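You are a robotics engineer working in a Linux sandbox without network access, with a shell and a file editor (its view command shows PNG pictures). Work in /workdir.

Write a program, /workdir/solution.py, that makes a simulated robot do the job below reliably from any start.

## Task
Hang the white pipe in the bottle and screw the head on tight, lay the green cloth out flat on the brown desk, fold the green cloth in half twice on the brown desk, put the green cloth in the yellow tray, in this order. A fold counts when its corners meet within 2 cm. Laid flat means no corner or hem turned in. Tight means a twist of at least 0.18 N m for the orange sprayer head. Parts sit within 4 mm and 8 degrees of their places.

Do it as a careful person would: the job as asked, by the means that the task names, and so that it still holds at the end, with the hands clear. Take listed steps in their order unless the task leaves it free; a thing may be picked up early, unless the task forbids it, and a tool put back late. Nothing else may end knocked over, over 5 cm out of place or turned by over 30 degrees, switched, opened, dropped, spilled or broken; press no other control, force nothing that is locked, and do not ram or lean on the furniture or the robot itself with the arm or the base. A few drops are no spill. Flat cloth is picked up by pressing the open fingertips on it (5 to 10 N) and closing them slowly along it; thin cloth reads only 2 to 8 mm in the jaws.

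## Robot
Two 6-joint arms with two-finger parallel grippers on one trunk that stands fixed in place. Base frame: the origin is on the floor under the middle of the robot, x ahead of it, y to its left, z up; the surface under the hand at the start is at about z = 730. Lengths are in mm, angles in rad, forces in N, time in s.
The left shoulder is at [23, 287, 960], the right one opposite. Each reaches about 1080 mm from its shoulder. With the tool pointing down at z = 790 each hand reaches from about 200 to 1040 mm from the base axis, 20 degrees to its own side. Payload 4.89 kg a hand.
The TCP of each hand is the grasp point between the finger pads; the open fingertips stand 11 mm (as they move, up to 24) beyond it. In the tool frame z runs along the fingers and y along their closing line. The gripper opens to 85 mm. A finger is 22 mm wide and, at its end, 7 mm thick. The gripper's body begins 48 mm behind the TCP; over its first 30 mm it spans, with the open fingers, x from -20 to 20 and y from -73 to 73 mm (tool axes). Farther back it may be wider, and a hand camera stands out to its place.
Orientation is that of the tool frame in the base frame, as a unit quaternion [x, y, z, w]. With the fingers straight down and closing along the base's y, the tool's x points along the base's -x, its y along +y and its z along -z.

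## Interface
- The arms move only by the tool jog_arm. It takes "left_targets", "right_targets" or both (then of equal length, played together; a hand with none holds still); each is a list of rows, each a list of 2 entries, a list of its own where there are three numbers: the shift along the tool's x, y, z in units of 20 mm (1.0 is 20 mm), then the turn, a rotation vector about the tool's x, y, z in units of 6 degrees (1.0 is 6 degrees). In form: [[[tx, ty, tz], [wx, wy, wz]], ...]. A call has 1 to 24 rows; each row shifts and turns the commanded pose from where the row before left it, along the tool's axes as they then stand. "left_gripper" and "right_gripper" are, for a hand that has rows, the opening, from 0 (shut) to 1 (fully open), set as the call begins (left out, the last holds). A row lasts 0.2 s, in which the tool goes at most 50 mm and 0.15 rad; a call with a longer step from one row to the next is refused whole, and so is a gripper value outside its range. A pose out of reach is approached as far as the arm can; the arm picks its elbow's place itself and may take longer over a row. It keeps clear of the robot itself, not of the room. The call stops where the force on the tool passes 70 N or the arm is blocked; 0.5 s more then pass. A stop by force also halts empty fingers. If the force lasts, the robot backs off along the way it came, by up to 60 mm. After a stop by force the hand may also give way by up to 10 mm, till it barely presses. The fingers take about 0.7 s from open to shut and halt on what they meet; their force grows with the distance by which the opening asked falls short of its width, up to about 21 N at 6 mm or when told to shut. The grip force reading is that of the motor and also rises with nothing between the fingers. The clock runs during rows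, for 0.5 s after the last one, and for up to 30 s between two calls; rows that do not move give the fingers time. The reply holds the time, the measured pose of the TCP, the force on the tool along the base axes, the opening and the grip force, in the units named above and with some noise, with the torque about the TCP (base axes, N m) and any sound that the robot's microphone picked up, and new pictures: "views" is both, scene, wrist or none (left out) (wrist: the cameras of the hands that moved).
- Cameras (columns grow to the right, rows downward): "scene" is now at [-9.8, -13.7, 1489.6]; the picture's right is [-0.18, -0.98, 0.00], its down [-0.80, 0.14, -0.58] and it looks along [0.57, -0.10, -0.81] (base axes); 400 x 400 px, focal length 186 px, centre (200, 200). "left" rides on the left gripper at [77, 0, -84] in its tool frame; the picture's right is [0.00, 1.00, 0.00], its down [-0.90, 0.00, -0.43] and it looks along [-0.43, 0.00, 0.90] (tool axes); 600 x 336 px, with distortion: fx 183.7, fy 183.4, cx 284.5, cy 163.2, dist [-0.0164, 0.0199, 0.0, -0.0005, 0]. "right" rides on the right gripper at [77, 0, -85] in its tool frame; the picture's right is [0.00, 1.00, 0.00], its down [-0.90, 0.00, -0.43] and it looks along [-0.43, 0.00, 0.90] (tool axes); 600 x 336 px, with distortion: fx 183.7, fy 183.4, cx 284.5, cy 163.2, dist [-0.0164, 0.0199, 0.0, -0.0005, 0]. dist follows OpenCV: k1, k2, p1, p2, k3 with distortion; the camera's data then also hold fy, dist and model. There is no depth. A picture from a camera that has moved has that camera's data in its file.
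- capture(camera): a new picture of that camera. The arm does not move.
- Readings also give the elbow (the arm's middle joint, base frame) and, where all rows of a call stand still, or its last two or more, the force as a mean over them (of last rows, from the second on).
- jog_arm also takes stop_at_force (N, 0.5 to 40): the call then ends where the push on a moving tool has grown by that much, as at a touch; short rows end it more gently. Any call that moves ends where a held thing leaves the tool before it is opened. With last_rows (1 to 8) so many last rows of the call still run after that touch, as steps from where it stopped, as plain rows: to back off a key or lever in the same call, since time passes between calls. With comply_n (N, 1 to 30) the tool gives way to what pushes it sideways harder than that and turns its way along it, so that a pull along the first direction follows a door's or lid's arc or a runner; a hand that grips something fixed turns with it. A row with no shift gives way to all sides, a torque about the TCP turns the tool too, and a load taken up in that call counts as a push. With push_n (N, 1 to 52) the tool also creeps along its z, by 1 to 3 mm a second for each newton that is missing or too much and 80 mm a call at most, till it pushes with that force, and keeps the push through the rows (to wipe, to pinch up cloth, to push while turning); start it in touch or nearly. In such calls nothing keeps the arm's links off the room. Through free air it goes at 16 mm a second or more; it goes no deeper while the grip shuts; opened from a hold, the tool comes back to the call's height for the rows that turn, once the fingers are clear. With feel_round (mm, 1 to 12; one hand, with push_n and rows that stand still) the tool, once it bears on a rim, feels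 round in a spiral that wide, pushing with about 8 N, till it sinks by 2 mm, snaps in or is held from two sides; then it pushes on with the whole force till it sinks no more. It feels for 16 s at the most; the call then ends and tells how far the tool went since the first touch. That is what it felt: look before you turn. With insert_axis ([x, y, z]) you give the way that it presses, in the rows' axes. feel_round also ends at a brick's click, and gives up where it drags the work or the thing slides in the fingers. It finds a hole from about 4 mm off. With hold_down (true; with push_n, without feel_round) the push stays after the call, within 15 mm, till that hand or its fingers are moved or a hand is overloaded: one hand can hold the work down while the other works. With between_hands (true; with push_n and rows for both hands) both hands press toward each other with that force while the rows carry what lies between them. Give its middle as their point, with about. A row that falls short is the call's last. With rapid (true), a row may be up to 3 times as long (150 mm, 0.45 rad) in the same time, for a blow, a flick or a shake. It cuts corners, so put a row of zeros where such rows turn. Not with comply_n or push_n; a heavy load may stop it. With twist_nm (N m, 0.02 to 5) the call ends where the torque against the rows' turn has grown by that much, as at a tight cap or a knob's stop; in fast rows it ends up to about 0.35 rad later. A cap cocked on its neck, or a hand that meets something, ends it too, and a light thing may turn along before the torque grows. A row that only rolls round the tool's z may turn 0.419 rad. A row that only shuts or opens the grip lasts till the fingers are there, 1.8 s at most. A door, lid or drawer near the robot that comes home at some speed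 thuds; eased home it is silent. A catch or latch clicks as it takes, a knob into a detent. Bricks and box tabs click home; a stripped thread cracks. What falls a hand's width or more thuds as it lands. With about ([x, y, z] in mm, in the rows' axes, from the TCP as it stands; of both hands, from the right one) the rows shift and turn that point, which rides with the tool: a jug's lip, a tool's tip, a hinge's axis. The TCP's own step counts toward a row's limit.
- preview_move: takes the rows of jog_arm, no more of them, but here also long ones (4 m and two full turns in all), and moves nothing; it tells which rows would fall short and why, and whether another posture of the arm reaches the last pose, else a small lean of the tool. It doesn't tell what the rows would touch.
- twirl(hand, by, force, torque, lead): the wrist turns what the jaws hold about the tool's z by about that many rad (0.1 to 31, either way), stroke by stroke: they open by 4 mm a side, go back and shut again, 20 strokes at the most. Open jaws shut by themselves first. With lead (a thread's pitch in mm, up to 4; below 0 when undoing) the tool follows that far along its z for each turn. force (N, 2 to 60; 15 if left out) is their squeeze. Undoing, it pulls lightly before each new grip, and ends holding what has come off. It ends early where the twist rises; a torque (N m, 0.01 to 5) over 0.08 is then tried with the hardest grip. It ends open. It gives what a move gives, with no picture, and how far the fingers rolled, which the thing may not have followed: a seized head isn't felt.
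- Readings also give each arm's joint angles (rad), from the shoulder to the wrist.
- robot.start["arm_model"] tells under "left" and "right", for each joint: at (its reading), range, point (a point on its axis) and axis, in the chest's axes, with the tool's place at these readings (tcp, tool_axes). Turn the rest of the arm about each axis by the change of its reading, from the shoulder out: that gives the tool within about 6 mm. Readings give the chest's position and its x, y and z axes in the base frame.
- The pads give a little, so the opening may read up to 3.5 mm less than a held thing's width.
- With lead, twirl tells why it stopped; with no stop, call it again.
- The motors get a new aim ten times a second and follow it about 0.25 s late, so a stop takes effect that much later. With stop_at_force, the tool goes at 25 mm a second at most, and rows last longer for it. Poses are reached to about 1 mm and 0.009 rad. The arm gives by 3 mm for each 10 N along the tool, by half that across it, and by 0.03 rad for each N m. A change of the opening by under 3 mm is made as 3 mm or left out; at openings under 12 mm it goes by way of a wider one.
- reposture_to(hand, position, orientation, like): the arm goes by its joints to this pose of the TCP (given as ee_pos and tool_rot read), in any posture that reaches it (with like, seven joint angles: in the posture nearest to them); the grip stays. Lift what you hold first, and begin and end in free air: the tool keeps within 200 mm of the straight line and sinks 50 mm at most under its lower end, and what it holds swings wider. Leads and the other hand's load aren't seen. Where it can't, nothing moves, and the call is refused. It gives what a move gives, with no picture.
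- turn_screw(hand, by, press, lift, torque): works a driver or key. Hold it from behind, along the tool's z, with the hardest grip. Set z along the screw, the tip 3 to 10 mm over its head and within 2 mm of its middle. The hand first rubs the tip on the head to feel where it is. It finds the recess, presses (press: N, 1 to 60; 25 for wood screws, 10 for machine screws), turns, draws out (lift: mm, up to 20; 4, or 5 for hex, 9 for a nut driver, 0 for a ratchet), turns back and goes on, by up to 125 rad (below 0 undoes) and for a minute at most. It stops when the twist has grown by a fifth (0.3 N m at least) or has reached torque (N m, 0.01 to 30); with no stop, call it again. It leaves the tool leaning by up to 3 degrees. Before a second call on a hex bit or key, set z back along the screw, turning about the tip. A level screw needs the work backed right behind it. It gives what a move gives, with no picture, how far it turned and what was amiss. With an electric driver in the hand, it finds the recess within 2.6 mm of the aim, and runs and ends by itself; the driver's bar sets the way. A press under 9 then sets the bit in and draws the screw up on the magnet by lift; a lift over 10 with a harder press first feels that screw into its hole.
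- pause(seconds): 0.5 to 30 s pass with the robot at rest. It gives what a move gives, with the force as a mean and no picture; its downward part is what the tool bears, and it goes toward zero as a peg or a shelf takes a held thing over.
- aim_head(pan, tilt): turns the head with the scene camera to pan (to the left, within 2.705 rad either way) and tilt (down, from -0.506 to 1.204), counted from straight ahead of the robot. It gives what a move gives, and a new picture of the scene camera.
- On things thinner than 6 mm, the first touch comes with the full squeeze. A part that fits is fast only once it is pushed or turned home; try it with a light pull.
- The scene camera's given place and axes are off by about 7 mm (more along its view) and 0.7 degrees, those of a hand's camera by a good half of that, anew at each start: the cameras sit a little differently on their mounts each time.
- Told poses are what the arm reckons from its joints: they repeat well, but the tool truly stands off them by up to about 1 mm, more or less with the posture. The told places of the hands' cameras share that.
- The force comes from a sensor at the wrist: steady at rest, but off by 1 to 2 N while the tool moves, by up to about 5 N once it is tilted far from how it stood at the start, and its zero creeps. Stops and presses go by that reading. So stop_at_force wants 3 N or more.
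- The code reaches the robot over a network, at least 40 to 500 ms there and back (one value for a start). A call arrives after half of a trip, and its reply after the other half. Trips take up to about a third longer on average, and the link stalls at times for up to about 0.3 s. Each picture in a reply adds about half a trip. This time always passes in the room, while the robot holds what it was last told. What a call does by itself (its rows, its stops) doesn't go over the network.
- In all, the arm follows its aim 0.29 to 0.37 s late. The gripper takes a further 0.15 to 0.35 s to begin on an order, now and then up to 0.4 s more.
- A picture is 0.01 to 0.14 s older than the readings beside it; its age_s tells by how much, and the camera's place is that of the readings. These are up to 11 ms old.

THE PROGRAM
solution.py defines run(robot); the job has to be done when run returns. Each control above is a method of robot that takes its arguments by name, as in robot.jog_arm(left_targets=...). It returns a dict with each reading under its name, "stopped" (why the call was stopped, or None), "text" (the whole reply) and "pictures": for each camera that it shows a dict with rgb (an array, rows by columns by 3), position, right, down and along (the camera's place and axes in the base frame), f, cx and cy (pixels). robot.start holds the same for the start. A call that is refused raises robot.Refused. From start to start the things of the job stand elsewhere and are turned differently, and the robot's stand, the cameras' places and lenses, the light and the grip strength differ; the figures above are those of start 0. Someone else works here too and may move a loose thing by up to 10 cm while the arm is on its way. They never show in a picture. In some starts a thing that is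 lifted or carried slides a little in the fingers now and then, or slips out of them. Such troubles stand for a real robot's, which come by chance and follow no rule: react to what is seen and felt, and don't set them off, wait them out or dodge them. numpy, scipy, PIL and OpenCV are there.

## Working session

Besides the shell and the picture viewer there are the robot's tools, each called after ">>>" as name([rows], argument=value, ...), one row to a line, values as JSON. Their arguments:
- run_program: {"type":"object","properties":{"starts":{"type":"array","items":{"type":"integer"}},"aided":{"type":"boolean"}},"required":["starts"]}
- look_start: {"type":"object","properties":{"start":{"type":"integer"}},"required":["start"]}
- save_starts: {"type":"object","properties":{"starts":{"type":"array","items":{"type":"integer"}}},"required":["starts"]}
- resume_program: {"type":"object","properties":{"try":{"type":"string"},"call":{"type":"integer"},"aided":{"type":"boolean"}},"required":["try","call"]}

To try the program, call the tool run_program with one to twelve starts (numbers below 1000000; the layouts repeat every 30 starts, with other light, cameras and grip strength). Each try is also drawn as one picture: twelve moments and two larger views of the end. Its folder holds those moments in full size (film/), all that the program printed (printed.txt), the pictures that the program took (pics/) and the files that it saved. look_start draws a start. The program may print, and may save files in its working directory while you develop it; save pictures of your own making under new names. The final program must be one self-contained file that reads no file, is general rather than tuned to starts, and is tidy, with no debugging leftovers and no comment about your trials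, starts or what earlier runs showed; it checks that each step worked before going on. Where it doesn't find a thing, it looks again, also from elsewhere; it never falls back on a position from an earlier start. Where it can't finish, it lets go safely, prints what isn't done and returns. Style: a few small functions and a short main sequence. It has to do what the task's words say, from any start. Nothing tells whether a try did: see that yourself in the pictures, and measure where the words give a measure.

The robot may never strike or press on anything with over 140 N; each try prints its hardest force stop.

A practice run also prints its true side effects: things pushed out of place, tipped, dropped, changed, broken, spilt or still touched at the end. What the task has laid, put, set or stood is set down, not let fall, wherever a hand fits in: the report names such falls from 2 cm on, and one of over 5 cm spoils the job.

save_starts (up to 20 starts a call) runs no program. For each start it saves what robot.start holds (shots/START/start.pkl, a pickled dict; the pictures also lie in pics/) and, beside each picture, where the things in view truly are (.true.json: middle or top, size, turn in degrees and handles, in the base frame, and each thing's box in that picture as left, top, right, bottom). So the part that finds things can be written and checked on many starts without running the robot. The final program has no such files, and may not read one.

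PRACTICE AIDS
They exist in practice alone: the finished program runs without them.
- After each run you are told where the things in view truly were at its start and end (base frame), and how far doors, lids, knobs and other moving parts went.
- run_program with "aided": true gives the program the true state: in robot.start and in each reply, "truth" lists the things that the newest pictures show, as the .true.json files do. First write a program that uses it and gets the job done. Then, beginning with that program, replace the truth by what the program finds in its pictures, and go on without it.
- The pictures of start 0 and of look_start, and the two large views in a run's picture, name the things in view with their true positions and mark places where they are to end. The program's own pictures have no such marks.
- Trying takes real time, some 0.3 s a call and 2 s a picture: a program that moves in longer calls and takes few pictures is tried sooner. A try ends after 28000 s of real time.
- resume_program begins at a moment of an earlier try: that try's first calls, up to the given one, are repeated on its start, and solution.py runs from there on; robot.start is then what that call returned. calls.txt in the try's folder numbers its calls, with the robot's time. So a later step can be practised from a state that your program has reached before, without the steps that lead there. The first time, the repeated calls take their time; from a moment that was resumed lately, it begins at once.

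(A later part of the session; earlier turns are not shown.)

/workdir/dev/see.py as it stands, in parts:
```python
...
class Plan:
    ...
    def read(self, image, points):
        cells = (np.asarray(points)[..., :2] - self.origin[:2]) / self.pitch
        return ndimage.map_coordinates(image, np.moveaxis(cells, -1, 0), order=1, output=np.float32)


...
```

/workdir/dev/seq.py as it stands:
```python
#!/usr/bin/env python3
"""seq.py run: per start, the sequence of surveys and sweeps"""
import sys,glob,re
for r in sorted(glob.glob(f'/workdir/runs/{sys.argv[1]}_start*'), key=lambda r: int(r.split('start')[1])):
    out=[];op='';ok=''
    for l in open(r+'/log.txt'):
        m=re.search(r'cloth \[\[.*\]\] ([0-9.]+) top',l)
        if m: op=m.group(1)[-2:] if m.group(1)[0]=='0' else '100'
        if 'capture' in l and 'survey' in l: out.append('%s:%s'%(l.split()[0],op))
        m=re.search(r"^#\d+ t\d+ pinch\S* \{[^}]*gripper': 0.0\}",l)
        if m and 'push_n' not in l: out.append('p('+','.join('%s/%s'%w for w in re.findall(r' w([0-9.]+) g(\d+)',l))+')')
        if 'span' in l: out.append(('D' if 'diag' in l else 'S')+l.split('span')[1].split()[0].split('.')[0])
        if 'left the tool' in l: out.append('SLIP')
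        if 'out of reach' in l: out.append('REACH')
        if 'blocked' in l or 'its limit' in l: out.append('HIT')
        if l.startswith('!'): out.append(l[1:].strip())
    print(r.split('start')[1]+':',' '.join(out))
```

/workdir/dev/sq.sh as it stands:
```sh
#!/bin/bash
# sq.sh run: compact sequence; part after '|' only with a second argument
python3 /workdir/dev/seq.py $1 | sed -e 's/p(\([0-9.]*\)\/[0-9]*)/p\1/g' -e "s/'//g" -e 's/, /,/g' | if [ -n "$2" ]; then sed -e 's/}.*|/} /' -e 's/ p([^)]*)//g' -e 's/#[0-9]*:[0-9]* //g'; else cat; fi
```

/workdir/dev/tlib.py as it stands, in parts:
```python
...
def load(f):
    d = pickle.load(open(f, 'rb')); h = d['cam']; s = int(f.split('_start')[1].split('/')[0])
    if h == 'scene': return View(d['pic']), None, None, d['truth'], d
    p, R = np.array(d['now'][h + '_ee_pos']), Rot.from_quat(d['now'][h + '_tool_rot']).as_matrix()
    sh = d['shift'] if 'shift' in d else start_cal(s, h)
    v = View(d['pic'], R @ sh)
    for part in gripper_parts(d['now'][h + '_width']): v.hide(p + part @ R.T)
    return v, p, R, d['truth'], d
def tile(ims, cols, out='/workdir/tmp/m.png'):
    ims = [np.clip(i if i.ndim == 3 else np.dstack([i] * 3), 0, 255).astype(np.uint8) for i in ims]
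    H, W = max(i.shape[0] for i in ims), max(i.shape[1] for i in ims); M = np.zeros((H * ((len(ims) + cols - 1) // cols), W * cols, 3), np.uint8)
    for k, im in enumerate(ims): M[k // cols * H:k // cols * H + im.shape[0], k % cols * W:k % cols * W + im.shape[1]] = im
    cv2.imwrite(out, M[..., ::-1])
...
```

```bash
cd /workdir/dev; ./sq.sh 043; echo; sed -n '/^def stand_up/,/^def hold_bottle/p' ../runs/042_start101/solution.py; sed -n '/^def pipe_grasp/,/^def put_back/p' ../runs/042_start101/solution.py
```

```text
101: t91/1 b94/1 rim 14.00 [-107.0,16.0,0.0] t91/2 b100/2 b99/1 p50/87 p100/2 p100/2 missed 31.30 p62/182 p42/3 p100/4 p100/2 missed 31.30 p100/1 p100/2 missed 31.30 p39/95 p38/93 p100/2 p100/3 missed 31.30 p60/183 p100/4 p100/2 missed 31.00 p100/1 p100/2 missed 31.30 p38/96 TROUBLE no luck with the pipe end 764.00 741.00 t187
104: t98/3 b86/3 rim 14.00 [-255.0,-19.0,0.0] t98/3 b100/3 b100/1 p72/3 p48/21 p100/4 p52/6 missed 22.40 p95/4 p52/21 p100/5 p62/7 p100/4 p54/7 missed 22.40 p100/5 p53/6 p78/4 p46/20 p100/4 p54/21 p95/4 p47/5 missed 22.40 p100/6 p69/6 p100/4 p37/7 p100/5 p58/6 TROUBLE no luck with the pipe end 764.00 741.00 t282
105: t98/3 b93/2 rim 14.00 [-190.0,91.0,0.0] t96/3 b97/2 b92/1 p38/97 p100/1 p100/4 b97/1 REACH HIT pd 29 -0.2 -1.00 seat 36.15 False b80/2 b100/1 p43/99 p100/2 p100/4 b93/1 REACH HIT pd 27 -1.1 0.00 seat 40.13 False b92/2 b99/1 p41/80 p100/2 p100/3 b94/1 REACH pd 29 1.6 2.00 REACH pd 27 -0.7 0.00 REACH REACH REACH REACH seat 169.00 False REACH b88/2 b100/1 p41/1 p100/1 p100/3 b91/1 REACH HIT pd 27 0.2 0.00 seat 16.11 True b99/1 b99/2 h100/2 h89/1 b100/2 touch 65.50 b99/1 b100/2 h100/2 h89/1 b100/2 touch 51.30 hold 53.60 snug 48.70 T 0.15 T 0.31 top 47.20 t62/10 rim 14.00 [188.0,-91.0,0.0] t51/12 t14/16 t93/4 end 902.00 823.00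 t563
108: t96/1 b93/2 rim 14.10 [-184.0,-106.0,0.0] t93/1 b96/1 b97/1 p100/2 p100/2 b100/0 pd 26 0.2 0.00 REACH REACH REACH REACH seat 95.11 False b100/0 b100/0 p100/1 p100/2 b100/0 pd 24 -5.7 -1.00 pd 26 -0.2 -1.00 seat 29.20 False b99/1 b99/0 p100/1 p100/2 b100/1 pd 25 -7.6 -1.00 pd 25 2.1 0.00 pd 24 0.7 2.00 seat 35.17 False b99/1 b99/0 p100/1 p100/2 b100/1 pd 26 -2.1 2.00 pd 27 -0.7 1.00 REACH REACH seat 64.26 False b100/1 b100/0 p100/1 p100/2 b100/1 pd 27 -0.7 2.00 REACH REACH seat 86.99 False TROUBLE the pipe would not go into the bottle end 764.00 741.00 t418
120: t92/1 b90/1 rim 14.10 [-5.0,58.0,0.0] t94/1 b100/2 b99/2 p99/2 p50/253 p29/148 p33/126 p100/2 p80/253 p100/3 p49/253 p100/2 p78/253 p99/2 p67/253 p33/48 p35/131 p100/2 p84/253 p100/3 p57/253 p100/3 p78/253 TROUBLE no luck with the pipe end 764.00 741.00 t192
121: t97/1 b76/2 rim 14.10 [-84.0,45.0,0.0] t98/2 b100/2 b90/3 p60/132 p42/14 p37/55 p100/3 p97/3 b100/3 pd 22 2.1 3.00 pd 26 -3.0 -2.00 pd 26 2.1 1.00 pd 26 -1.1 0.00 REACH seat 53.13 False b96/2 b100/3 p56/135 p72/0 p100/9 p42/53 p100/2 p96/2 b100/3 pd 26 -1.1 -2.00 seat 34.23 False b100/2 b99/3 p66/123 p44/97 p73/29 p86/3 p40/52 p100/3 p98/3 b100/3 pd 26 0.7 0.00 REACH seat 48.97 False b99/2 b97/3 p54/137 p71/30 p77/3 p46/3 p100/3 p98/3 b100/3 pd 25 1.6 3.00 pd 27 -2.5 -1.00 pd 22 -0.7 -3.00 seat 28.16 False b100/2 b99/3 p56/134 p61/1 p42/49 p100/3 p97/2 b100/3 pd 25 0.7 2.00 REACH seat 43.97 False TROUBLE the pipe would not go into the bottle end 764.00 741.00 t529
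125: t97/2 b85/1 rim 14.00 [-175.0,-6.0,0.0] t97/2 b100/3 b100/2 p100/3 p100/0 b100/2 REACH HIT pd 24 -1.6 0.00 REACH pd 26 -0.7 -1.00 REACH REACH REACH REACH REACH seat 155.18 False b100/3 b100/2 p100/2 p100/0 b99/2 REACH HIT pd 26 -3.4 -2.00 REACH pd 27 3.0 3.00 REACH pd 27 -3.4 -2.00 REACH pd 27 2.1 0.00 b100/3 b100/2 p100/3 p100/1 b99/2 REACH HIT pd 24 -11.7 -3.00 pd 25 1.6 0.00 pd 26 -2.5 -4.00 pd 28 3.0 1.00 b100/3 b100/2 p100/2 p100/0 b93/2 REACH HIT pd 25 -2.1 0.00 REACH pd 24 -0.2 0.00 REACH REACH seat 168.62 False b100/3 b100/2 p100/3 p100/1 b99/2 REACH HIT pd 24 -0.7 -3.00 REACH seat 57.29 False TROUBLE the pipe would not go into the bottle end 764.00 741.00 t432
126: t96/2 b96/1 rim 13.90 [62.0,-0.0,0.0] t98/2 b100/2 b100/1 p100/2 p100/2 b100/1 REACH HIT pd 29 -1.6 1.00 REACH pd 29 1.1 2.00 REACH REACH REACH REACH REACH seat 173.61 False b98/2 b100/1 p100/2 p100/2 b97/1 REACH HIT pd 28 -0.7 2.00 REACH REACH seat 74.19 False b100/2 b100/1 p100/2 p100/2 missed 0.00 p100/1 p100/2 b99/0 REACH HIT pd 29 -1.1 -1.00 REACH REACH REACH seat 74.93 False b100/2 b100/0 p100/2 p100/2 b100/1 REACH HIT pd 28 1.6 3.00 REACH HIT pd 29 -1.1 2.00 REACH REACH seat 83.04 False b93/2 b100/1 p100/3 p100/2 b100/1 REACH HIT pd 29 1.1 3.00 REACH REACH seat 78.03 False TROUBLE the pipe would not go into the bottle end 764.00 741.00 t449
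132: t94/1 b78/1 rim 14.00 [-45.0,99.0,0.0] t96/1 b98/1 b96/2 p73/2 p88/2 b100/2 pd 24 -3.4 -7.00 pd 28 4.8 0.00 pd 28 0.7 2.00 REACH REACH seat 79.39 False b97/2 b98/2 p86/3 p68/3 b100/2 pd 26 -3.0 -7.00 pd 30 -0.2 -5.00 seat 157.39 False b100/2 b94/2 p77/3 p68/2 b100/2 pd 21 -7.1 -3.00 pd 26 -1.1 -6.00 seat 156.85 False b99/2 b99/1 p81/2 p67/2 b99/2 pd 22 -3.4 -7.00 pd 28 1.6 -4.00 pd 28 1.6 -3.00 pd 25 3.0 4.00 b100/2 b96/2 p82/2 p57/2 p100/5 p56/3 b96/2 pd 27 2.5 5.00 pd 28 -3.9 -2.00 pd 25 0.7 -1.00 REACH seat 45.21 False TROUBLE the pipe would not go into the bottle end 764.00 741.00 t438
140: t91/2 b99/2 rim 14.00 [-55.0,144.0,0.0] t90/2 b100/3 b99/1 p84/3 p55/48 p33/141 p45/90 p100/2 p55/48 p100/4 p53/48 p100/3 p57/48 p85/3 p44/5 p33/139 p45/90 p100/2 p54/48 p100/4 p48/6 p100/2 p53/48 TROUBLE no luck with the pipe end 764.00 741.00 t190

def stand_up(rig, neck, top, down):
    """Holds the pipe upright over the neck, as the left camera confirms; tells the hand's rotation, or None."""
    leaning = tool_down(-2.9, -1.3 * way(-2.9))
    rig.go("right", at(neck, NECK + 190), tool_down(-2.9))
    for _ in range(3):
        R = turn(np.cross(leaning @ down, -UP)) @ leaning
        rig.settle("right", at(neck, NECK + 172) - R @ top, R)
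        seen = pipe_direction(rig.look_from("left", at(neck + 280 * Y, 1150), np.pi / 2, 0.95), *rig.pose("right"), top, down)
        if seen is None or dist(seen, down) < 0.022:
            break
        down = seen
    rig.go("left", *PARK["left"])
    return None if seen is None else R


def hang_pipe(rig, tray, neck):
    for _ in range(5):
        pipe, p, R = pick(rig, find_pipe, pipe_grasp, STUB, tray.place)
        top = R.T @ (at(pipe.place + 16 * way(pipe.heading), FLOOR + 12.5) - p) * [1, 0, 1]
        down = unit(R.T @ (-way(pipe.heading) - 0.07 * UP) * [1, 0, 1])
        neck = find_neck(rig, neck)
        upright = stand_up(rig, neck, top, down) if holds(rig, STUB) else None
        if upright is not None:
            if rig.go("right", at(neck, NECK + 42) - upright @ top, upright, step=5, stop_at_force=3):
                rig.go("right", at(neck, NECK + 8) - upright @ top, upright, step=2, stop_at_force=4)
            height = (rig.pose("right")[0] + upright @ top)[2] - NECK
            log('! seat', height, rig.now['stopped'] and 'stop')
            if rig.now["stopped"] and height < 24:
                rig.grip("right", 35, 2)
                rig.shift("right", 80 * UP)
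                return neck
            rig.go("right", at(rig.pose("right")[0], NECK + 190), step=15)
        put_back(rig, p, R, STUB)
    raise Trouble("the pipe would not go into the bottle")


def hold_bottle(rig, neck):
def pipe_grasp(pipe):
    out = way(pipe.heading)
    R = tool_down(pipe.heading, 0.2 * out)
    p = at(pipe.place + 19 * out - 13 * R[:, 2], FLOOR + 27.5)
    return p, rolled(p, R, -2.95, 2.95)


def head_grasp(head):
    p = at(head.place, FLOOR + 57)
    return p, min((tool_down(head.heading + a) for a in (0, np.pi)), key=lambda R: abs(posture("right", p, R)[2]))


def pick(rig, find, grasp, width, around):
    """Picks up the pipe or the head; tells how it lay and where the hand took it."""
    for thing in sightings(rig, find, around, 0.62):
        p, R = grasp(thing)
        fly(rig, p - 80 * R[:, 2], R, 60)
        close = find(rig.look("right"), thing.place)
        tell(rig, find, close)
        if close.fit > 0.7 and dist(close.place, thing.place) < 15:
            p, R = grasp(close)
            rig.settle("right", p - 40 * R[:, 2], R, width + 20)
            if rig.go("right", p, R, step=5, stop_at_force=4) and abs(rig.grip("right", 0, 3) - width) < 2.5:
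                rig.go("right", at(p, ABOVE), step=20)
                if holds(rig, width):
                    return close, p, R
            log('! missed', rig.width('right'))
            rig.grip("right", width + 20, 2)


def put_back(rig, p, R, width):
```

```bash
cd /workdir/dev; grep -n -A14 'stand_up' ../runs/043_start121/log.txt | cut -c1-330 | head -50
```

```text
69:#48 t85 stand_up<hang_pipe  r [509.9, -177.4, 1060.1] F[0, -1, 0] Tz-0.14 w10.8 g43
70-      = pipe [547, -146, 993] y-43 t46
71:#49 t88 stand_up<hang_pipe  l [399.1, -44.3, 1114.3] F[0, 0, 0] Tz0.02 w85.2 g0 r [521.9, -168.0, 1061.5] F[2, -2, -1] Tz-0.52 w10.8 g42
72-      = pipe [511, -178, 981] y-39 t1
73:#50 capture left stand_up<hang_pipe
74-! pd 22 2.1 3.00
75:#51 t90 stand_up<hang_pipe  l [400.7, -45.7, 1113.3] F[0, 0, 0] Tz0.05 w85.2 g0 r [521.0, -167.9, 1062.4] F[2, -2, -2] Tz-0.56 w10.8 g42
76-      = pipe [508, -178, 982] y-40 t2
77:#52 capture left stand_up<hang_pipe
78-! pd 26 -3.0 -2.00
79:#53 t91 stand_up<hang_pipe  l [400.4, -44.6, 1113.4] F[0, 0, 0] Tz0.05 w85.2 g0 r [520.8, -167.9, 1062.8] F[2, -3, -1] Tz-0.56 w10.8 g43
80-      = pipe [511, -176, 981] y-39 t1
81:#54 capture left stand_up<hang_pipe
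82-! pd 26 2.1 1.00
83:#55 t93 stand_up<hang_pipe  l [400.2, -44.6, 1113.4] F[0, -1, 0] Tz0.06 w85.2 g0 r [521.0, -167.7, 1062.5] F[2, -2, -1] Tz-0.59 w10.8 g43
84-      = pipe [508, -178, 982] y-39 t1
85:#56 capture left stand_up<hang_pipe
86-! pd 26 -1.1 0.00
87-#57 t94 hang_pipe  r [520.9, -167.8, 1060.7] F[2, -3, -1] Tz-0.59 w10.8 g42
88-      = pipe [509, -178, 980] y-40 t1
89-#58 t99 hang_pipe {'stop_at_force': 3} r [521.7, -167.3, 944.5] F[2, -2, -1] Tz-0.50 w10.8 g43
90-      = pipe [510, -176, 863] y-39 t0
91-#59 t100 hang_pipe {'stop_at_force': 3} r [521.7, -167.0, 941.5] F[2, -2, -1] Tz-0.49 w10.8 g43 right hand out of reach, approached as far as the arm can: row 2 (row 2: the arm would meet the other arm; short by 5.0 mm and 0.0 rad)
92-      = pipe [510, -176, 860] y-39 t0
93-#60 t104 hang_pipe {'stop_at_force': 4} r [521.8, -167.0, 941.6] F[1, -2, -1] Tz-0.46 w10.8 g43
94-! seat 53.13 False
95-#61 t107 hang_pipe  r [522.3, -166.4, 1074.0] F[2, -2, -2] Tz-0.51 w10.8 g43
96-      = pipe [510, -176, 993] y-39 t0
97-#62 t110 hang_pipe  l [427.5, 479.4, 1100.2] F[0, 0, 0] Tz-0.01 w85.2 g0
98-#63 t116 fly<put_back<hang_pipe  r [565.6, -364.7, 801.8] F[0, -1, 0] Tz-0.03 w10.8 g42
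99-      = pipe [493, -328, 782] y64 t86
--
153:#102 t188 stand_up<hang_pipe  r [510.5, -176.7, 1059.8] F[1, -1, 0] Tz-0.15 w10.8 g42
154-      = pipe [547, -145, 993] y-42 t46
155:#103 t191 stand_up<hang_pipe  l [401.8, -44.9, 1113.2] F[0, -1, 0] Tz0.08 w85.2 g0 r [520.4, -167.9, 1062.4] F[2, -2, -1] Tz-0.58 w10.8 g43
156-      = pipe [509, -178, 981] y-39 t1
157:#104 capture left stand_up<hang_pipe
158-! pd 26 -1.1 -2.00
159-#105 t192 hang_pipe  r [520.5, -167.8, 1061.3] F[2, -3, -1] Tz-0.60 w10.8 g43
160-      = pipe [511, -176, 980] y-39 t1
161-#106 t198 hang_pipe {'stop_at_force': 3} r [519.7, -168.6, 945.9] F[2, -2, -1] Tz-0.53 w10.8 g43
162-      = pipe [509, -177, 865] y-39 t0
163-#107 t199 hang_pipe {'stop_at_force': 3} r [520.1, -168.4, 931.6] F[2, -2, -1] Tz-0.59 w10.8 g42
164-      = pipe [509, -177, 850] y-39 t0
165-#108 t203 hang_pipe {'stop_at_force': 4} r [520.0, -168.4, 923.0] F[2, -2, -1] Tz-0.55 w10.8 g43
166-      = pipe [509, -177, 842] y-39 t0
167-! seat 34.23 False
168-#109 t206 hang_pipe  r [520.4, -168.3, 1074.2] F[2, -2, -1] Tz-0.56 w10.8 g43
169-      = pipe [509, -177, 993] y-39 t0
170-#110 t209 hang_pipe  l [427.9, 479.9, 1100.2] F[0, 0, 0] Tz0.00 w85.2 g0
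```

```bash
cd /workdir/dev; grep -n -B3 -A6 "stop_at_force': 4" ../runs/043_start101/log.txt | cut -c1-300 | head -24; cat t_b.py; cat raw.py; cat tlib.py; ./sq.sh 042 | cut -c1-260
```

```text
47-! p100/2
48-#34 t59 settle<pick<hang_pipe {'right_gripper': 0.3623529411764706} r [370.3, -300.0, 800.4] F[0, 0, 0] Tz0.01 w31.3 g0
49-#35 t60 settle<pick<hang_pipe  r [370.4, -299.8, 800.6] F[0, 0, 1] Tz0.01 w31.3 g0
50:#36 t63 pick<hang_pipe {'stop_at_force': 4} r [374.8, -295.4, 763.2] F[0, 0, 2] Tz-0.03 w31.3 g0 stopped in row 8 (right hand): the force on the tool changed by as much as was asked; the commanded pose now lies on the row's line, as far along as the tool got
51-      = bottle [580, -271, 809] y-34 t0 head [512, -346, 764] y-34 t0 tray [483, -272, 756] y-34 t0
52-! missed 31.30
53-#37 t64 grip<pick<hang_pipe {'right_gripper': 0.3623529411764706} r [374.7, -295.5, 763.2] F[1, 0, 1] Tz-0.02 w31.3 g0
54-#38 t66 fly<sightings<pick  r [373.6, -295.4, 983.4] F[0, 0, 0] Tz-0.01 w31.3 g0
55-#39 t68 fly<sightings<pick {'right_gripper': 1.0} r [591.9, -321.6, 992.2] F[1, 0, 0] Tz-0.04 w85.3 g0
56-#40 t69 fly<sightings<pick  r [592.3, -319.5, 992.1] F[0, 0, 0] Tz-0.05 w85.3 g0
--
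74-! p100/2
75-#52 t92 settle<pick<hang_pipe {'right_gripper': 0.3623529411764706} r [370.6, -300.2, 800.4] F[0, 0, 1] Tz0.02 w31.3 g0
76-#53 t94 settle<pick<hang_pipe  r [370.7, -300.2, 801.6] F[0, 0, 0] Tz0.01 w31.3 g0
77:#54 t96 pick<hang_pipe {'stop_at_force': 4} r [374.6, -294.6, 763.5] F[0, 0, 1] Tz0.01 w31.3 g0 stopped in row 9 (right hand): the force on the tool changed by as much as was asked; the commanded pose now lies on the row's line, as far along as the tool got
78-      = bottle [579, -274, 809] y-28 t0 pipe [425, -232, 741] y-21 t86
79-! missed 31.30
80-#55 t98 grip<pick<hang_pipe {'right_gripper': 0.3623529411764706} r [374.5, -294.6, 763.5] F[1, 0, 1] Tz0.00 w31.3 g0
81-#56 t100 fly<sightings<pick  r [374.0, -293.9, 983.9] F[0, 0, 0] Tz0.01 w31.3 g0
82-#57 t102 fly<sightings<pick {'right_gripper': 1.0} r [413.0, -320.0, 991.9] F[0, 0, 0] Tz-0.01 w85.3 g0
83-#58 t103 fly<sightings<pick  r [411.9, -320.2, 992.8] F[0, 0, 0] Tz-0.02 w85.3 g0
--
89-! p100/2
90-#63 t110 settle<pick<hang_pipe {'right_gripper': 0.3623529411764706} r [369.3, -299.4, 801.0] F[0, 0, 1] Tz0.01 w31.3 g0
exec(open('/workdir/dev/t_a.py').read().split("if __name__")[0]); exec(open('/workdir/dev/parts.py').read())
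import time
kinds=sys.argv[1].split(','); pats=sys.argv[2].split(',')
F=dict(tray=find_tray,pipe=find_pipe,head=find_head,bottle=find_bottle); N={'tray': 'yellow tray', 'pipe': 'suction pipe', 'head': 'orange sprayer head', 'bottle': 'small bottle'}
for kind in kinds:
  for pat in pats:
    run,who=pat.split(':'); out=[]
    for f in sorted(glob.glob(f'/workdir/runs/{run}_start*/c*.pkl')):
        d=pickle.load(open(f,'rb'))
        if d['cam']!='right' or not d['who'].startswith(who) or N[kind] not in d['truth'] or 'yellow tray' not in d['truth']: continue
        v,p,R,T,d=load(f); c,a=truth(kind,T)
        if kind=='pipe': c=c+62.5*way(a)
        t0=time.time(); t=F[kind](v,np.array(T['yellow tray']['centre'],float)); e=t.place-c
        da=np.degrees(wrap((t.heading-a)*(2 if kind=='tray' else 1)))/(2 if kind=='tray' else 1)
        out.append('%s:%d(%.0f,%.0f%s)'%(f.split('start')[1].split('/')[0],t.fit*100,e@way(a),e@normal(way(a)),'' if kind=='bottle' else ',%.0f'%da))
    print(kind,pat,'%.1fs'%(time.time()-t0),*out)
#!/usr/bin/env python3
"""raw.py run cols who starts [x0 x1 y0 y1 scale]: raw crops of the captures whose caller matches"""
exec(open('/workdir/dev/tlib.py').read())
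run, cols, key, starts = sys.argv[1], int(sys.argv[2]), sys.argv[3], sys.argv[4].split(','); ims = []
x0, x1, y0, y1, sc = [float(a) for a in sys.argv[5:10]] if len(sys.argv) > 5 else (116, 452, 0, 336, 1)
for s in starts:
    for f in sorted(glob.glob(f'/workdir/runs/{run}_start{s}/c*.pkl')):
        d = pickle.load(open(f, 'rb'))
        if not d['who'].startswith(tuple(key.split(','))): continue
        im = np.asarray(d['pic']['rgb']).astype(np.float32); im = np.clip(im * 115 / max(np.median(im), 30), 0, 255).astype(np.uint8)
        im = cv2.resize(im[int(y0):int(y1), int(x0):int(x1)], None, fx=sc, fy=sc, interpolation=cv2.INTER_CUBIC)
        cv2.putText(im, s + '/' + f[-7:-4], (2, 12), 0, .4, (255, 255, 255)); ims.append(im)
tile(ims, cols)
import pickle, glob, copy, sys, os
exec(open('/workdir/dev/core.py').read()); exec(open('/workdir/dev/see.py').read())
np.set_printoptions(precision=1, suppress=True, linewidth=170)
_cal = {}
def start_cal(s, h):
    if (s, h) not in _cal:
        d = pickle.load(open(f'/workdir/shots/{s}/start.pkl', 'rb'))
        _cal[s, h] = camera_error(View(d['pictures'][h]), np.array(d[h + '_ee_pos']), Rot.from_quat(d[h + '_tool_rot']).as_matrix())
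    return _cal[s, h]
def load(f):
    d = pickle.load(open(f, 'rb')); h = d['cam']; s = int(f.split('_start')[1].split('/')[0])
    if h == 'scene': return View(d['pic']), None, None, d['truth'], d
    p, R = np.array(d['now'][h + '_ee_pos']), Rot.from_quat(d['now'][h + '_tool_rot']).as_matrix()
    sh = d['shift'] if 'shift' in d else start_cal(s, h)
    v = View(d['pic'], R @ sh)
    for part in gripper_parts(d['now'][h + '_width']): v.hide(p + part @ R.T)
    return v, p, R, d['truth'], d
def tile(ims, cols, out='/workdir/tmp/m.png'):
    ims = [np.clip(i if i.ndim == 3 else np.dstack([i] * 3), 0, 255).astype(np.uint8) for i in ims]
    H, W = max(i.shape[0] for i in ims), max(i.shape[1] for i in ims); M = np.zeros((H * ((len(ims) + cols - 1) // cols), W * cols, 3), np.uint8)
    for k, im in enumerate(ims): M[k // cols * H:k // cols * H + im.shape[0], k % cols * W:k % cols * W + im.shape[1]] = im
    cv2.imwrite(out, M[..., ::-1])
import json
def start_truth(s):
    T = {}
    for f in sorted(glob.glob(f'/workdir/shots/{s}/pics/*.true.json')):
        j = json.load(open(f)); T.update({x['name']: x for x in (j if isinstance(j, list) else j['things'])})
    return T
101: t91/1 b93/1 rim 13.70 [-152.0,16.0,0.0] t91/1 b92/1 p37/92 p100/2 p97/6 REACH REACH REACH missed 0.00 p68/177 p37/161 p100/5 p95/6 REACH REACH REACH missed 0.00 p100/2 p98/5 REACH REACH REACH missed 0.00 p36/95 p43/91 p100/2 p96/6 REACH REACH REACH missed
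103: t94/3 b81/2 rim 14.00 [-140.0,190.0,0.0] t98/2 b74/1 p92/1 p91/5 b89/2 b97/4 b100/2 pd 30 1.6 2.00 pd 30 -0.7 1.00 seat 16.09 stop h88/2 h81/2 b100/2 b98/4 b100/1 hold 52.70 b100/3 b100/3 b100/2 touch 56.80 felt 50.90 snug 45.80 T 0.08 T 0.36 t16/15 t83/8
104: t97/3 b83/3 rim 14.00 [-300.0,-19.0,0.0] t98/4 b81/3 p50/4 p100/4 p92/5 b99/3 b99/1 b100/1 pd 29 -6.6 2.00 pd 29 -1.1 1.00 seat 22.04 stop h100/2 h99/1 b100/3 b100/1 b100/1 hold 52.10 b100/3 b100/1 b100/1 touch 63.90 felt 54.30 felt 54.20 h100/3 h99/1 b10
105: t98/3 b89/1 rim 14.00 [-234.0,91.0,0.0] t93/2 b90/1 p50/94 p100/2 p96/6 REACH REACH REACH missed 0.00 p90/2 p97/6 REACH REACH REACH missed 0.00 p100/5 p95/6 REACH REACH REACH missed 0.00 p100/1 p96/6 REACH REACH REACH missed 0.00 p41/2 p35/1 p100/2 p95/7 
108: t95/1 b91/1 rim 14.10 [-138.0,-106.0,0.0] t92/2 b81/3 p100/2 p96/5 b100/1 b100/1 b100/0 pd 28 -1.1 3.00 seat 14.08 stop h84/1 h100/1 b100/0 b100/0 b100/0 hold 53.20 b100/1 b99/1 b100/0 touch 53.20 felt 53.20 felt 53.00 h87/2 h100/2 b100/1 b100/0 b100/1 ho
111: t92/3 b87/2 rim 13.90 [-275.0,105.0,0.0] t81/2 b81/2 p52/2 p100/5 p93/3 b98/1 b93/2 b100/1 pd 29 0.2 4.00 seat 14.98 stop h100/1 h100/1 b100/1 b97/2 b100/1 hold 53.70 b100/1 b97/2 b100/1 touch 50.70 snug 43.90 T 0.21 T 0.24 T 0.50 t92/3 b76/158 HIT HIT ri
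119: t92/1 b89/2 rim 13.90 [-136.0,-22.0,0.0] t91/1 b64/2 p100/5 p97/4 b84/2 b82/1 b100/1 pd 29 0.2 0.00 seat 13.68 stop h59/2 h100/5 h100/1 b100/2 b100/1 b100/1 hold 52.40 b100/2 b100/0 b100/1 touch 50.20 snug 42.40 T 0.30 T 0.43 t-42/30 t0/19 t78/2 b73/47 ri
120: t92/2 b89/1 rim 14.10 [-2.0,57.0,0.0] t92/2 b87/2 p99/1 p95/6 b96/1 b99/1 b100/1 pd 28 2.5 -1.00 pd 28 -3.0 -3.00 pd 27 0.7 -2.00 seat 17.05 stop h78/2 h65/2 h54/2 h80/1 h59/2 h100/1 h64/2 h47/4 h67/1 h45/1 h83/2 h64/1 h55/1 h75/1 h59/2 h100/1 h61/2 h47/4
121: t97/1 b78/2 rim 14.10 [-84.0,45.0,0.0] t99/1 b73/147 p62/132 p37/3 p64/2 p100/14 p40/56 p100/3 p43/34 p100/3 p48/34 p70/2 p50/34 p61/2 p65/3 p100/14 p43/56 p100/3 p46/34 p100/3 p51/33 p70/2 p55/4 TROUBLE no luck with the pipe end 764.00 741.00 t167
125: t96/2 b86/1 rim 14.00 [-175.0,-6.0,0.0] t96/2 b87/3 p100/2 p96/2 b98/3 b100/2 b100/0 pd 23 -1.6 -3.00 pd 26 -0.2 -4.00 seat 15.98 stop h32/4 h93/2 h100/2 b100/2 b100/2 b100/0 hold 53.50 b100/3 b100/2 b100/1 SLIP touch 41.30 h37/36 h25/262 h40/42 h36/36 h2
126: t96/2 b97/1 p100/2 p99/4 b96/3 b98/1 b100/2 pd 25 -5.3 3.00 pd 27 0.2 4.00 seat 16.37 stop h42/1 h100/2 h100/1 b100/2 b100/1 b100/2 hold 53.70 b100/2 b100/1 b100/1 touch 67.80 felt 67.70 felt 58.70 h45/1 h100/1 h100/1 b100/2 b100/1 b100/1 hold 53.70 b100/
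127: t97/2 b90/2 rim 14.00 [-241.0,108.0,0.0] t95/2 b77/1 p81/4 p100/15 p100/2 p97/3 b95/0 b98/2 b100/1 pd 27 1.1 2.00 seat 14.78 stop h97/1 h99/1 b100/1 b100/2 b100/2 hold 53.20 b100/1 b98/2 b100/1 touch 50.90 snug 42.50 T 0.17 T 0.13 T 0.48 t95/2 b71/40 rim 
```

```bash
cd /workdir/dev; cat > t_hv.py <<'E'
exec(open('/workdir/dev/tlib.py').read())
ims=[]
for run,s in (('042',121),('042',120),('042',104),('042',101),('043',121),('043',120),('043',104),('043',140)):
    for f in sorted(glob.glob(f'/workdir/runs/{run}_start{s}/c*.pkl')):
        d=pickle.load(open(f,'rb'))
        if d['who'].startswith('pick<hang'):
            im=np.asarray(d['pic']['rgb'])[:,100:480].copy(); cv2.putText(im,f'{run}/{s}',(2,12),0,.4,(255,255,255)); ims.append(im); break
tile(ims,4)
E
python3 t_hv.py
```

```text
(no output)
```

View /workdir/tmp/m.png

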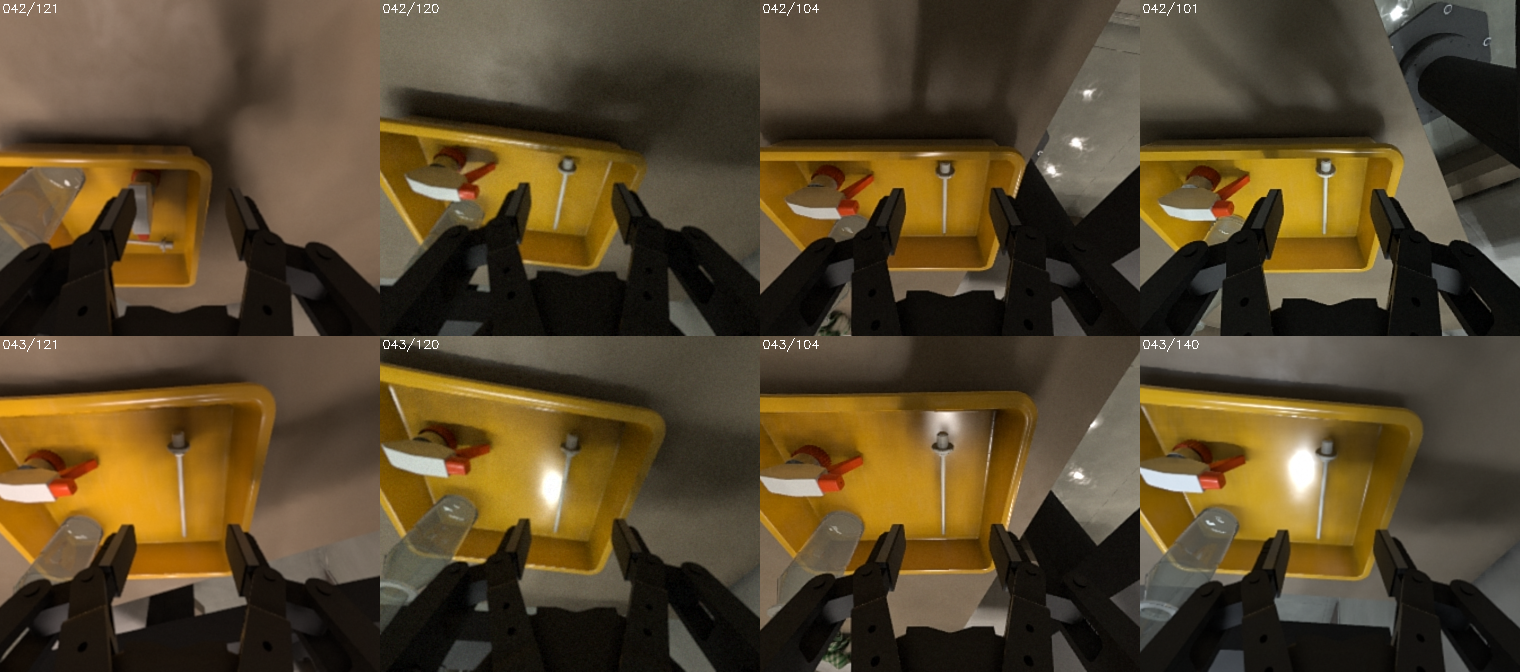

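```bash
cd /workdir/dev; python3 t_b.py pipe '042:pick<hang,043:pick<hang' | cut -c1-1500; python3 t_b.py pipe '042:sightings<pick<hang' | cut -c1-1500
```

```text
pipe 042:pick<hang 0.5s 101:97(-6,-4,-2) 101:33(-107,-157,-180) 101:95(-6,-4,-2) 101:98(-5,-4,-2) 101:96(-6,-4,-2) 101:31(-105,-156,-180) 101:95(-6,-4,-2) 101:96(-6,-4,-2) 103:91(-5,-3,-1) 104:92(-6,-1,-1) 105:97(-6,-0,-1) 105:97(-6,-0,-1) 105:95(-6,-0,-1) 105:96(-6,-0,-1) 105:94(-6,0,-1) 105:96(-6,-0,-1) 105:97(-6,0,-1) 105:96(-6,0,-1) 108:96(-5,1,-1) 111:93(-4,-1,-0) 119:97(-4,1,0) 120:95(-6,-2,-1) 121:37(2,-10,-8) 121:100(14,-2,-1) 121:42(-91,-13,-173) 121:48(-91,2,175) 121:50(-92,-6,-177) 121:100(14,-2,-1) 121:46(-91,-7,-176) 121:51(-92,2,175) 121:55(-3,-4,-1) 125:96(-2,-0,-0) 126:99(-4,-1,0) 127:100(15,-1,-1) 127:98(-3,-0,-1)
pipe 043:pick<hang 0.7s 101:100(-2,-6,-5) 101:99(14,-15,-9) 101:100(-2,-6,-5) 101:100(-2,-6,-5) 101:100(-3,-6,-5) 101:100(-2,-6,-5) 101:100(-2,-6,-5) 104:48(-21,1,0) 104:52(-6,0,-0) 104:51(-6,0,0) 104:63(-7,0,0) 104:54(-21,1,1) 104:38(-118,0,-180) 104:46(-20,1,1) 104:54(-21,1,1) 104:45(-154,-1,-179) 104:67(-6,2,1) 104:37(-118,-2,-178) 104:58(-6,2,1) 105:100(-3,-0,-1) 105:100(-3,-1,-2) 105:100(-3,-2,-3) 105:100(-3,-2,-3) 108:100(-1,0,-1) 108:100(-2,0,-1) 108:100(-1,1,-1) 108:100(-2,0,-1) 108:100(-1,-0,-1) 120:41(52,191,101) 120:39(53,191,100) 120:36(52,190,102) 120:42(-47,5,4) 120:38(53,186,101) 120:45(-47,4,3) 120:39(53,185,101) 120:44(-48,5,4) 121:97(-2,-4,-1) 121:100(9,-1,-1) 121:97(-1,-3,-1) 121:45(28,-36,-92) 121:86(-1,-3,-1) 121:98(-2,-3,-1) 121:78(-1,-4,-1) 121:98(-2,-4,-1) 121:98(-0,-3,-0) 125:100(0,-1,-1) 125:100(0,-2,-2) 125:100(1,-1,-2) 125:100(0,-2,-2) 125:100(0,-2,-2) 126:100(-1,-1,-0) 126:100(-2,-1,0) 126:100(-2,-0,1) 126:100(-2,-6,-5) 126:100(-2,-5,-4) 126:100(-1,-6,-4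) 132:88(-2,1,-1) 132:68(-3,-7,-8) 132:68(-2,-5,-6) 132:43(-122,8,174) 132:56(-125,7,175) 132:44(-121,8,174) 140:55(-131,-45,178) 140:55(-131,-46,179) 140:52(-131,-45,178) 140:55(-131,-47,179) 140:45(-120,3,179) 140:55(-130,-47,179) 140:49(-120,3,179) 140:52(-130,-47,179)
pipe 042:sightings<pick<hang 0.6s 101:45(-148,-35,-89) 101:100(1,-3,-1) 101:69(-145,176,179) 101:100(4,-4,-2) 101:100(-1,-3,-2) 101:38(29,162,90) 101:54(-149,-35,-89) 101:100(1,-3,-1) 101:71(-145,176,180) 101:100(4,-3,-2) 101:100(0,-3,-2) 101:36(6,158,101) 103:92(0,-3,-2) 104:50(1,-5,-1) 104:100(3,-3,0) 105:50(25,42,94) 105:100(2,0,-0) 105:90(1,-2,-3) 105:100(5,-1,-1) 105:100(-1,-0,-1) 105:31(8,156,101) 105:35(1,-1,-1) 105:100(2,0,-0) 105:89(1,-2,-3) 105:100(5,-1,-1) 105:100(-0,-0,-1) 105:31(7,156,102) 108:100(1,-1,-1) 111:52(2,-2,-1) 111:100(4,-1,0) 119:100(4,-0,-2) 120:99(1,-0,-1) 121:63(26,158,92) 121:64(-127,0,179) 121:40(18,-51,1) 121:100(3,-6,-3) 121:100(2,-2,-0) 121:70(-0,-5,-2) 121:61(1,-4,-2) 121:65(-127,-0,179) 121:42(17,-51,2) 121:100(3,-5,-3) 121:100(2,-2,-0) 121:70(-0,-5,-2) 125:100(2,0,-1) 126:100(2,-3,-2) 127:82(-121,2,179) 127:100(1,1,-1)
```

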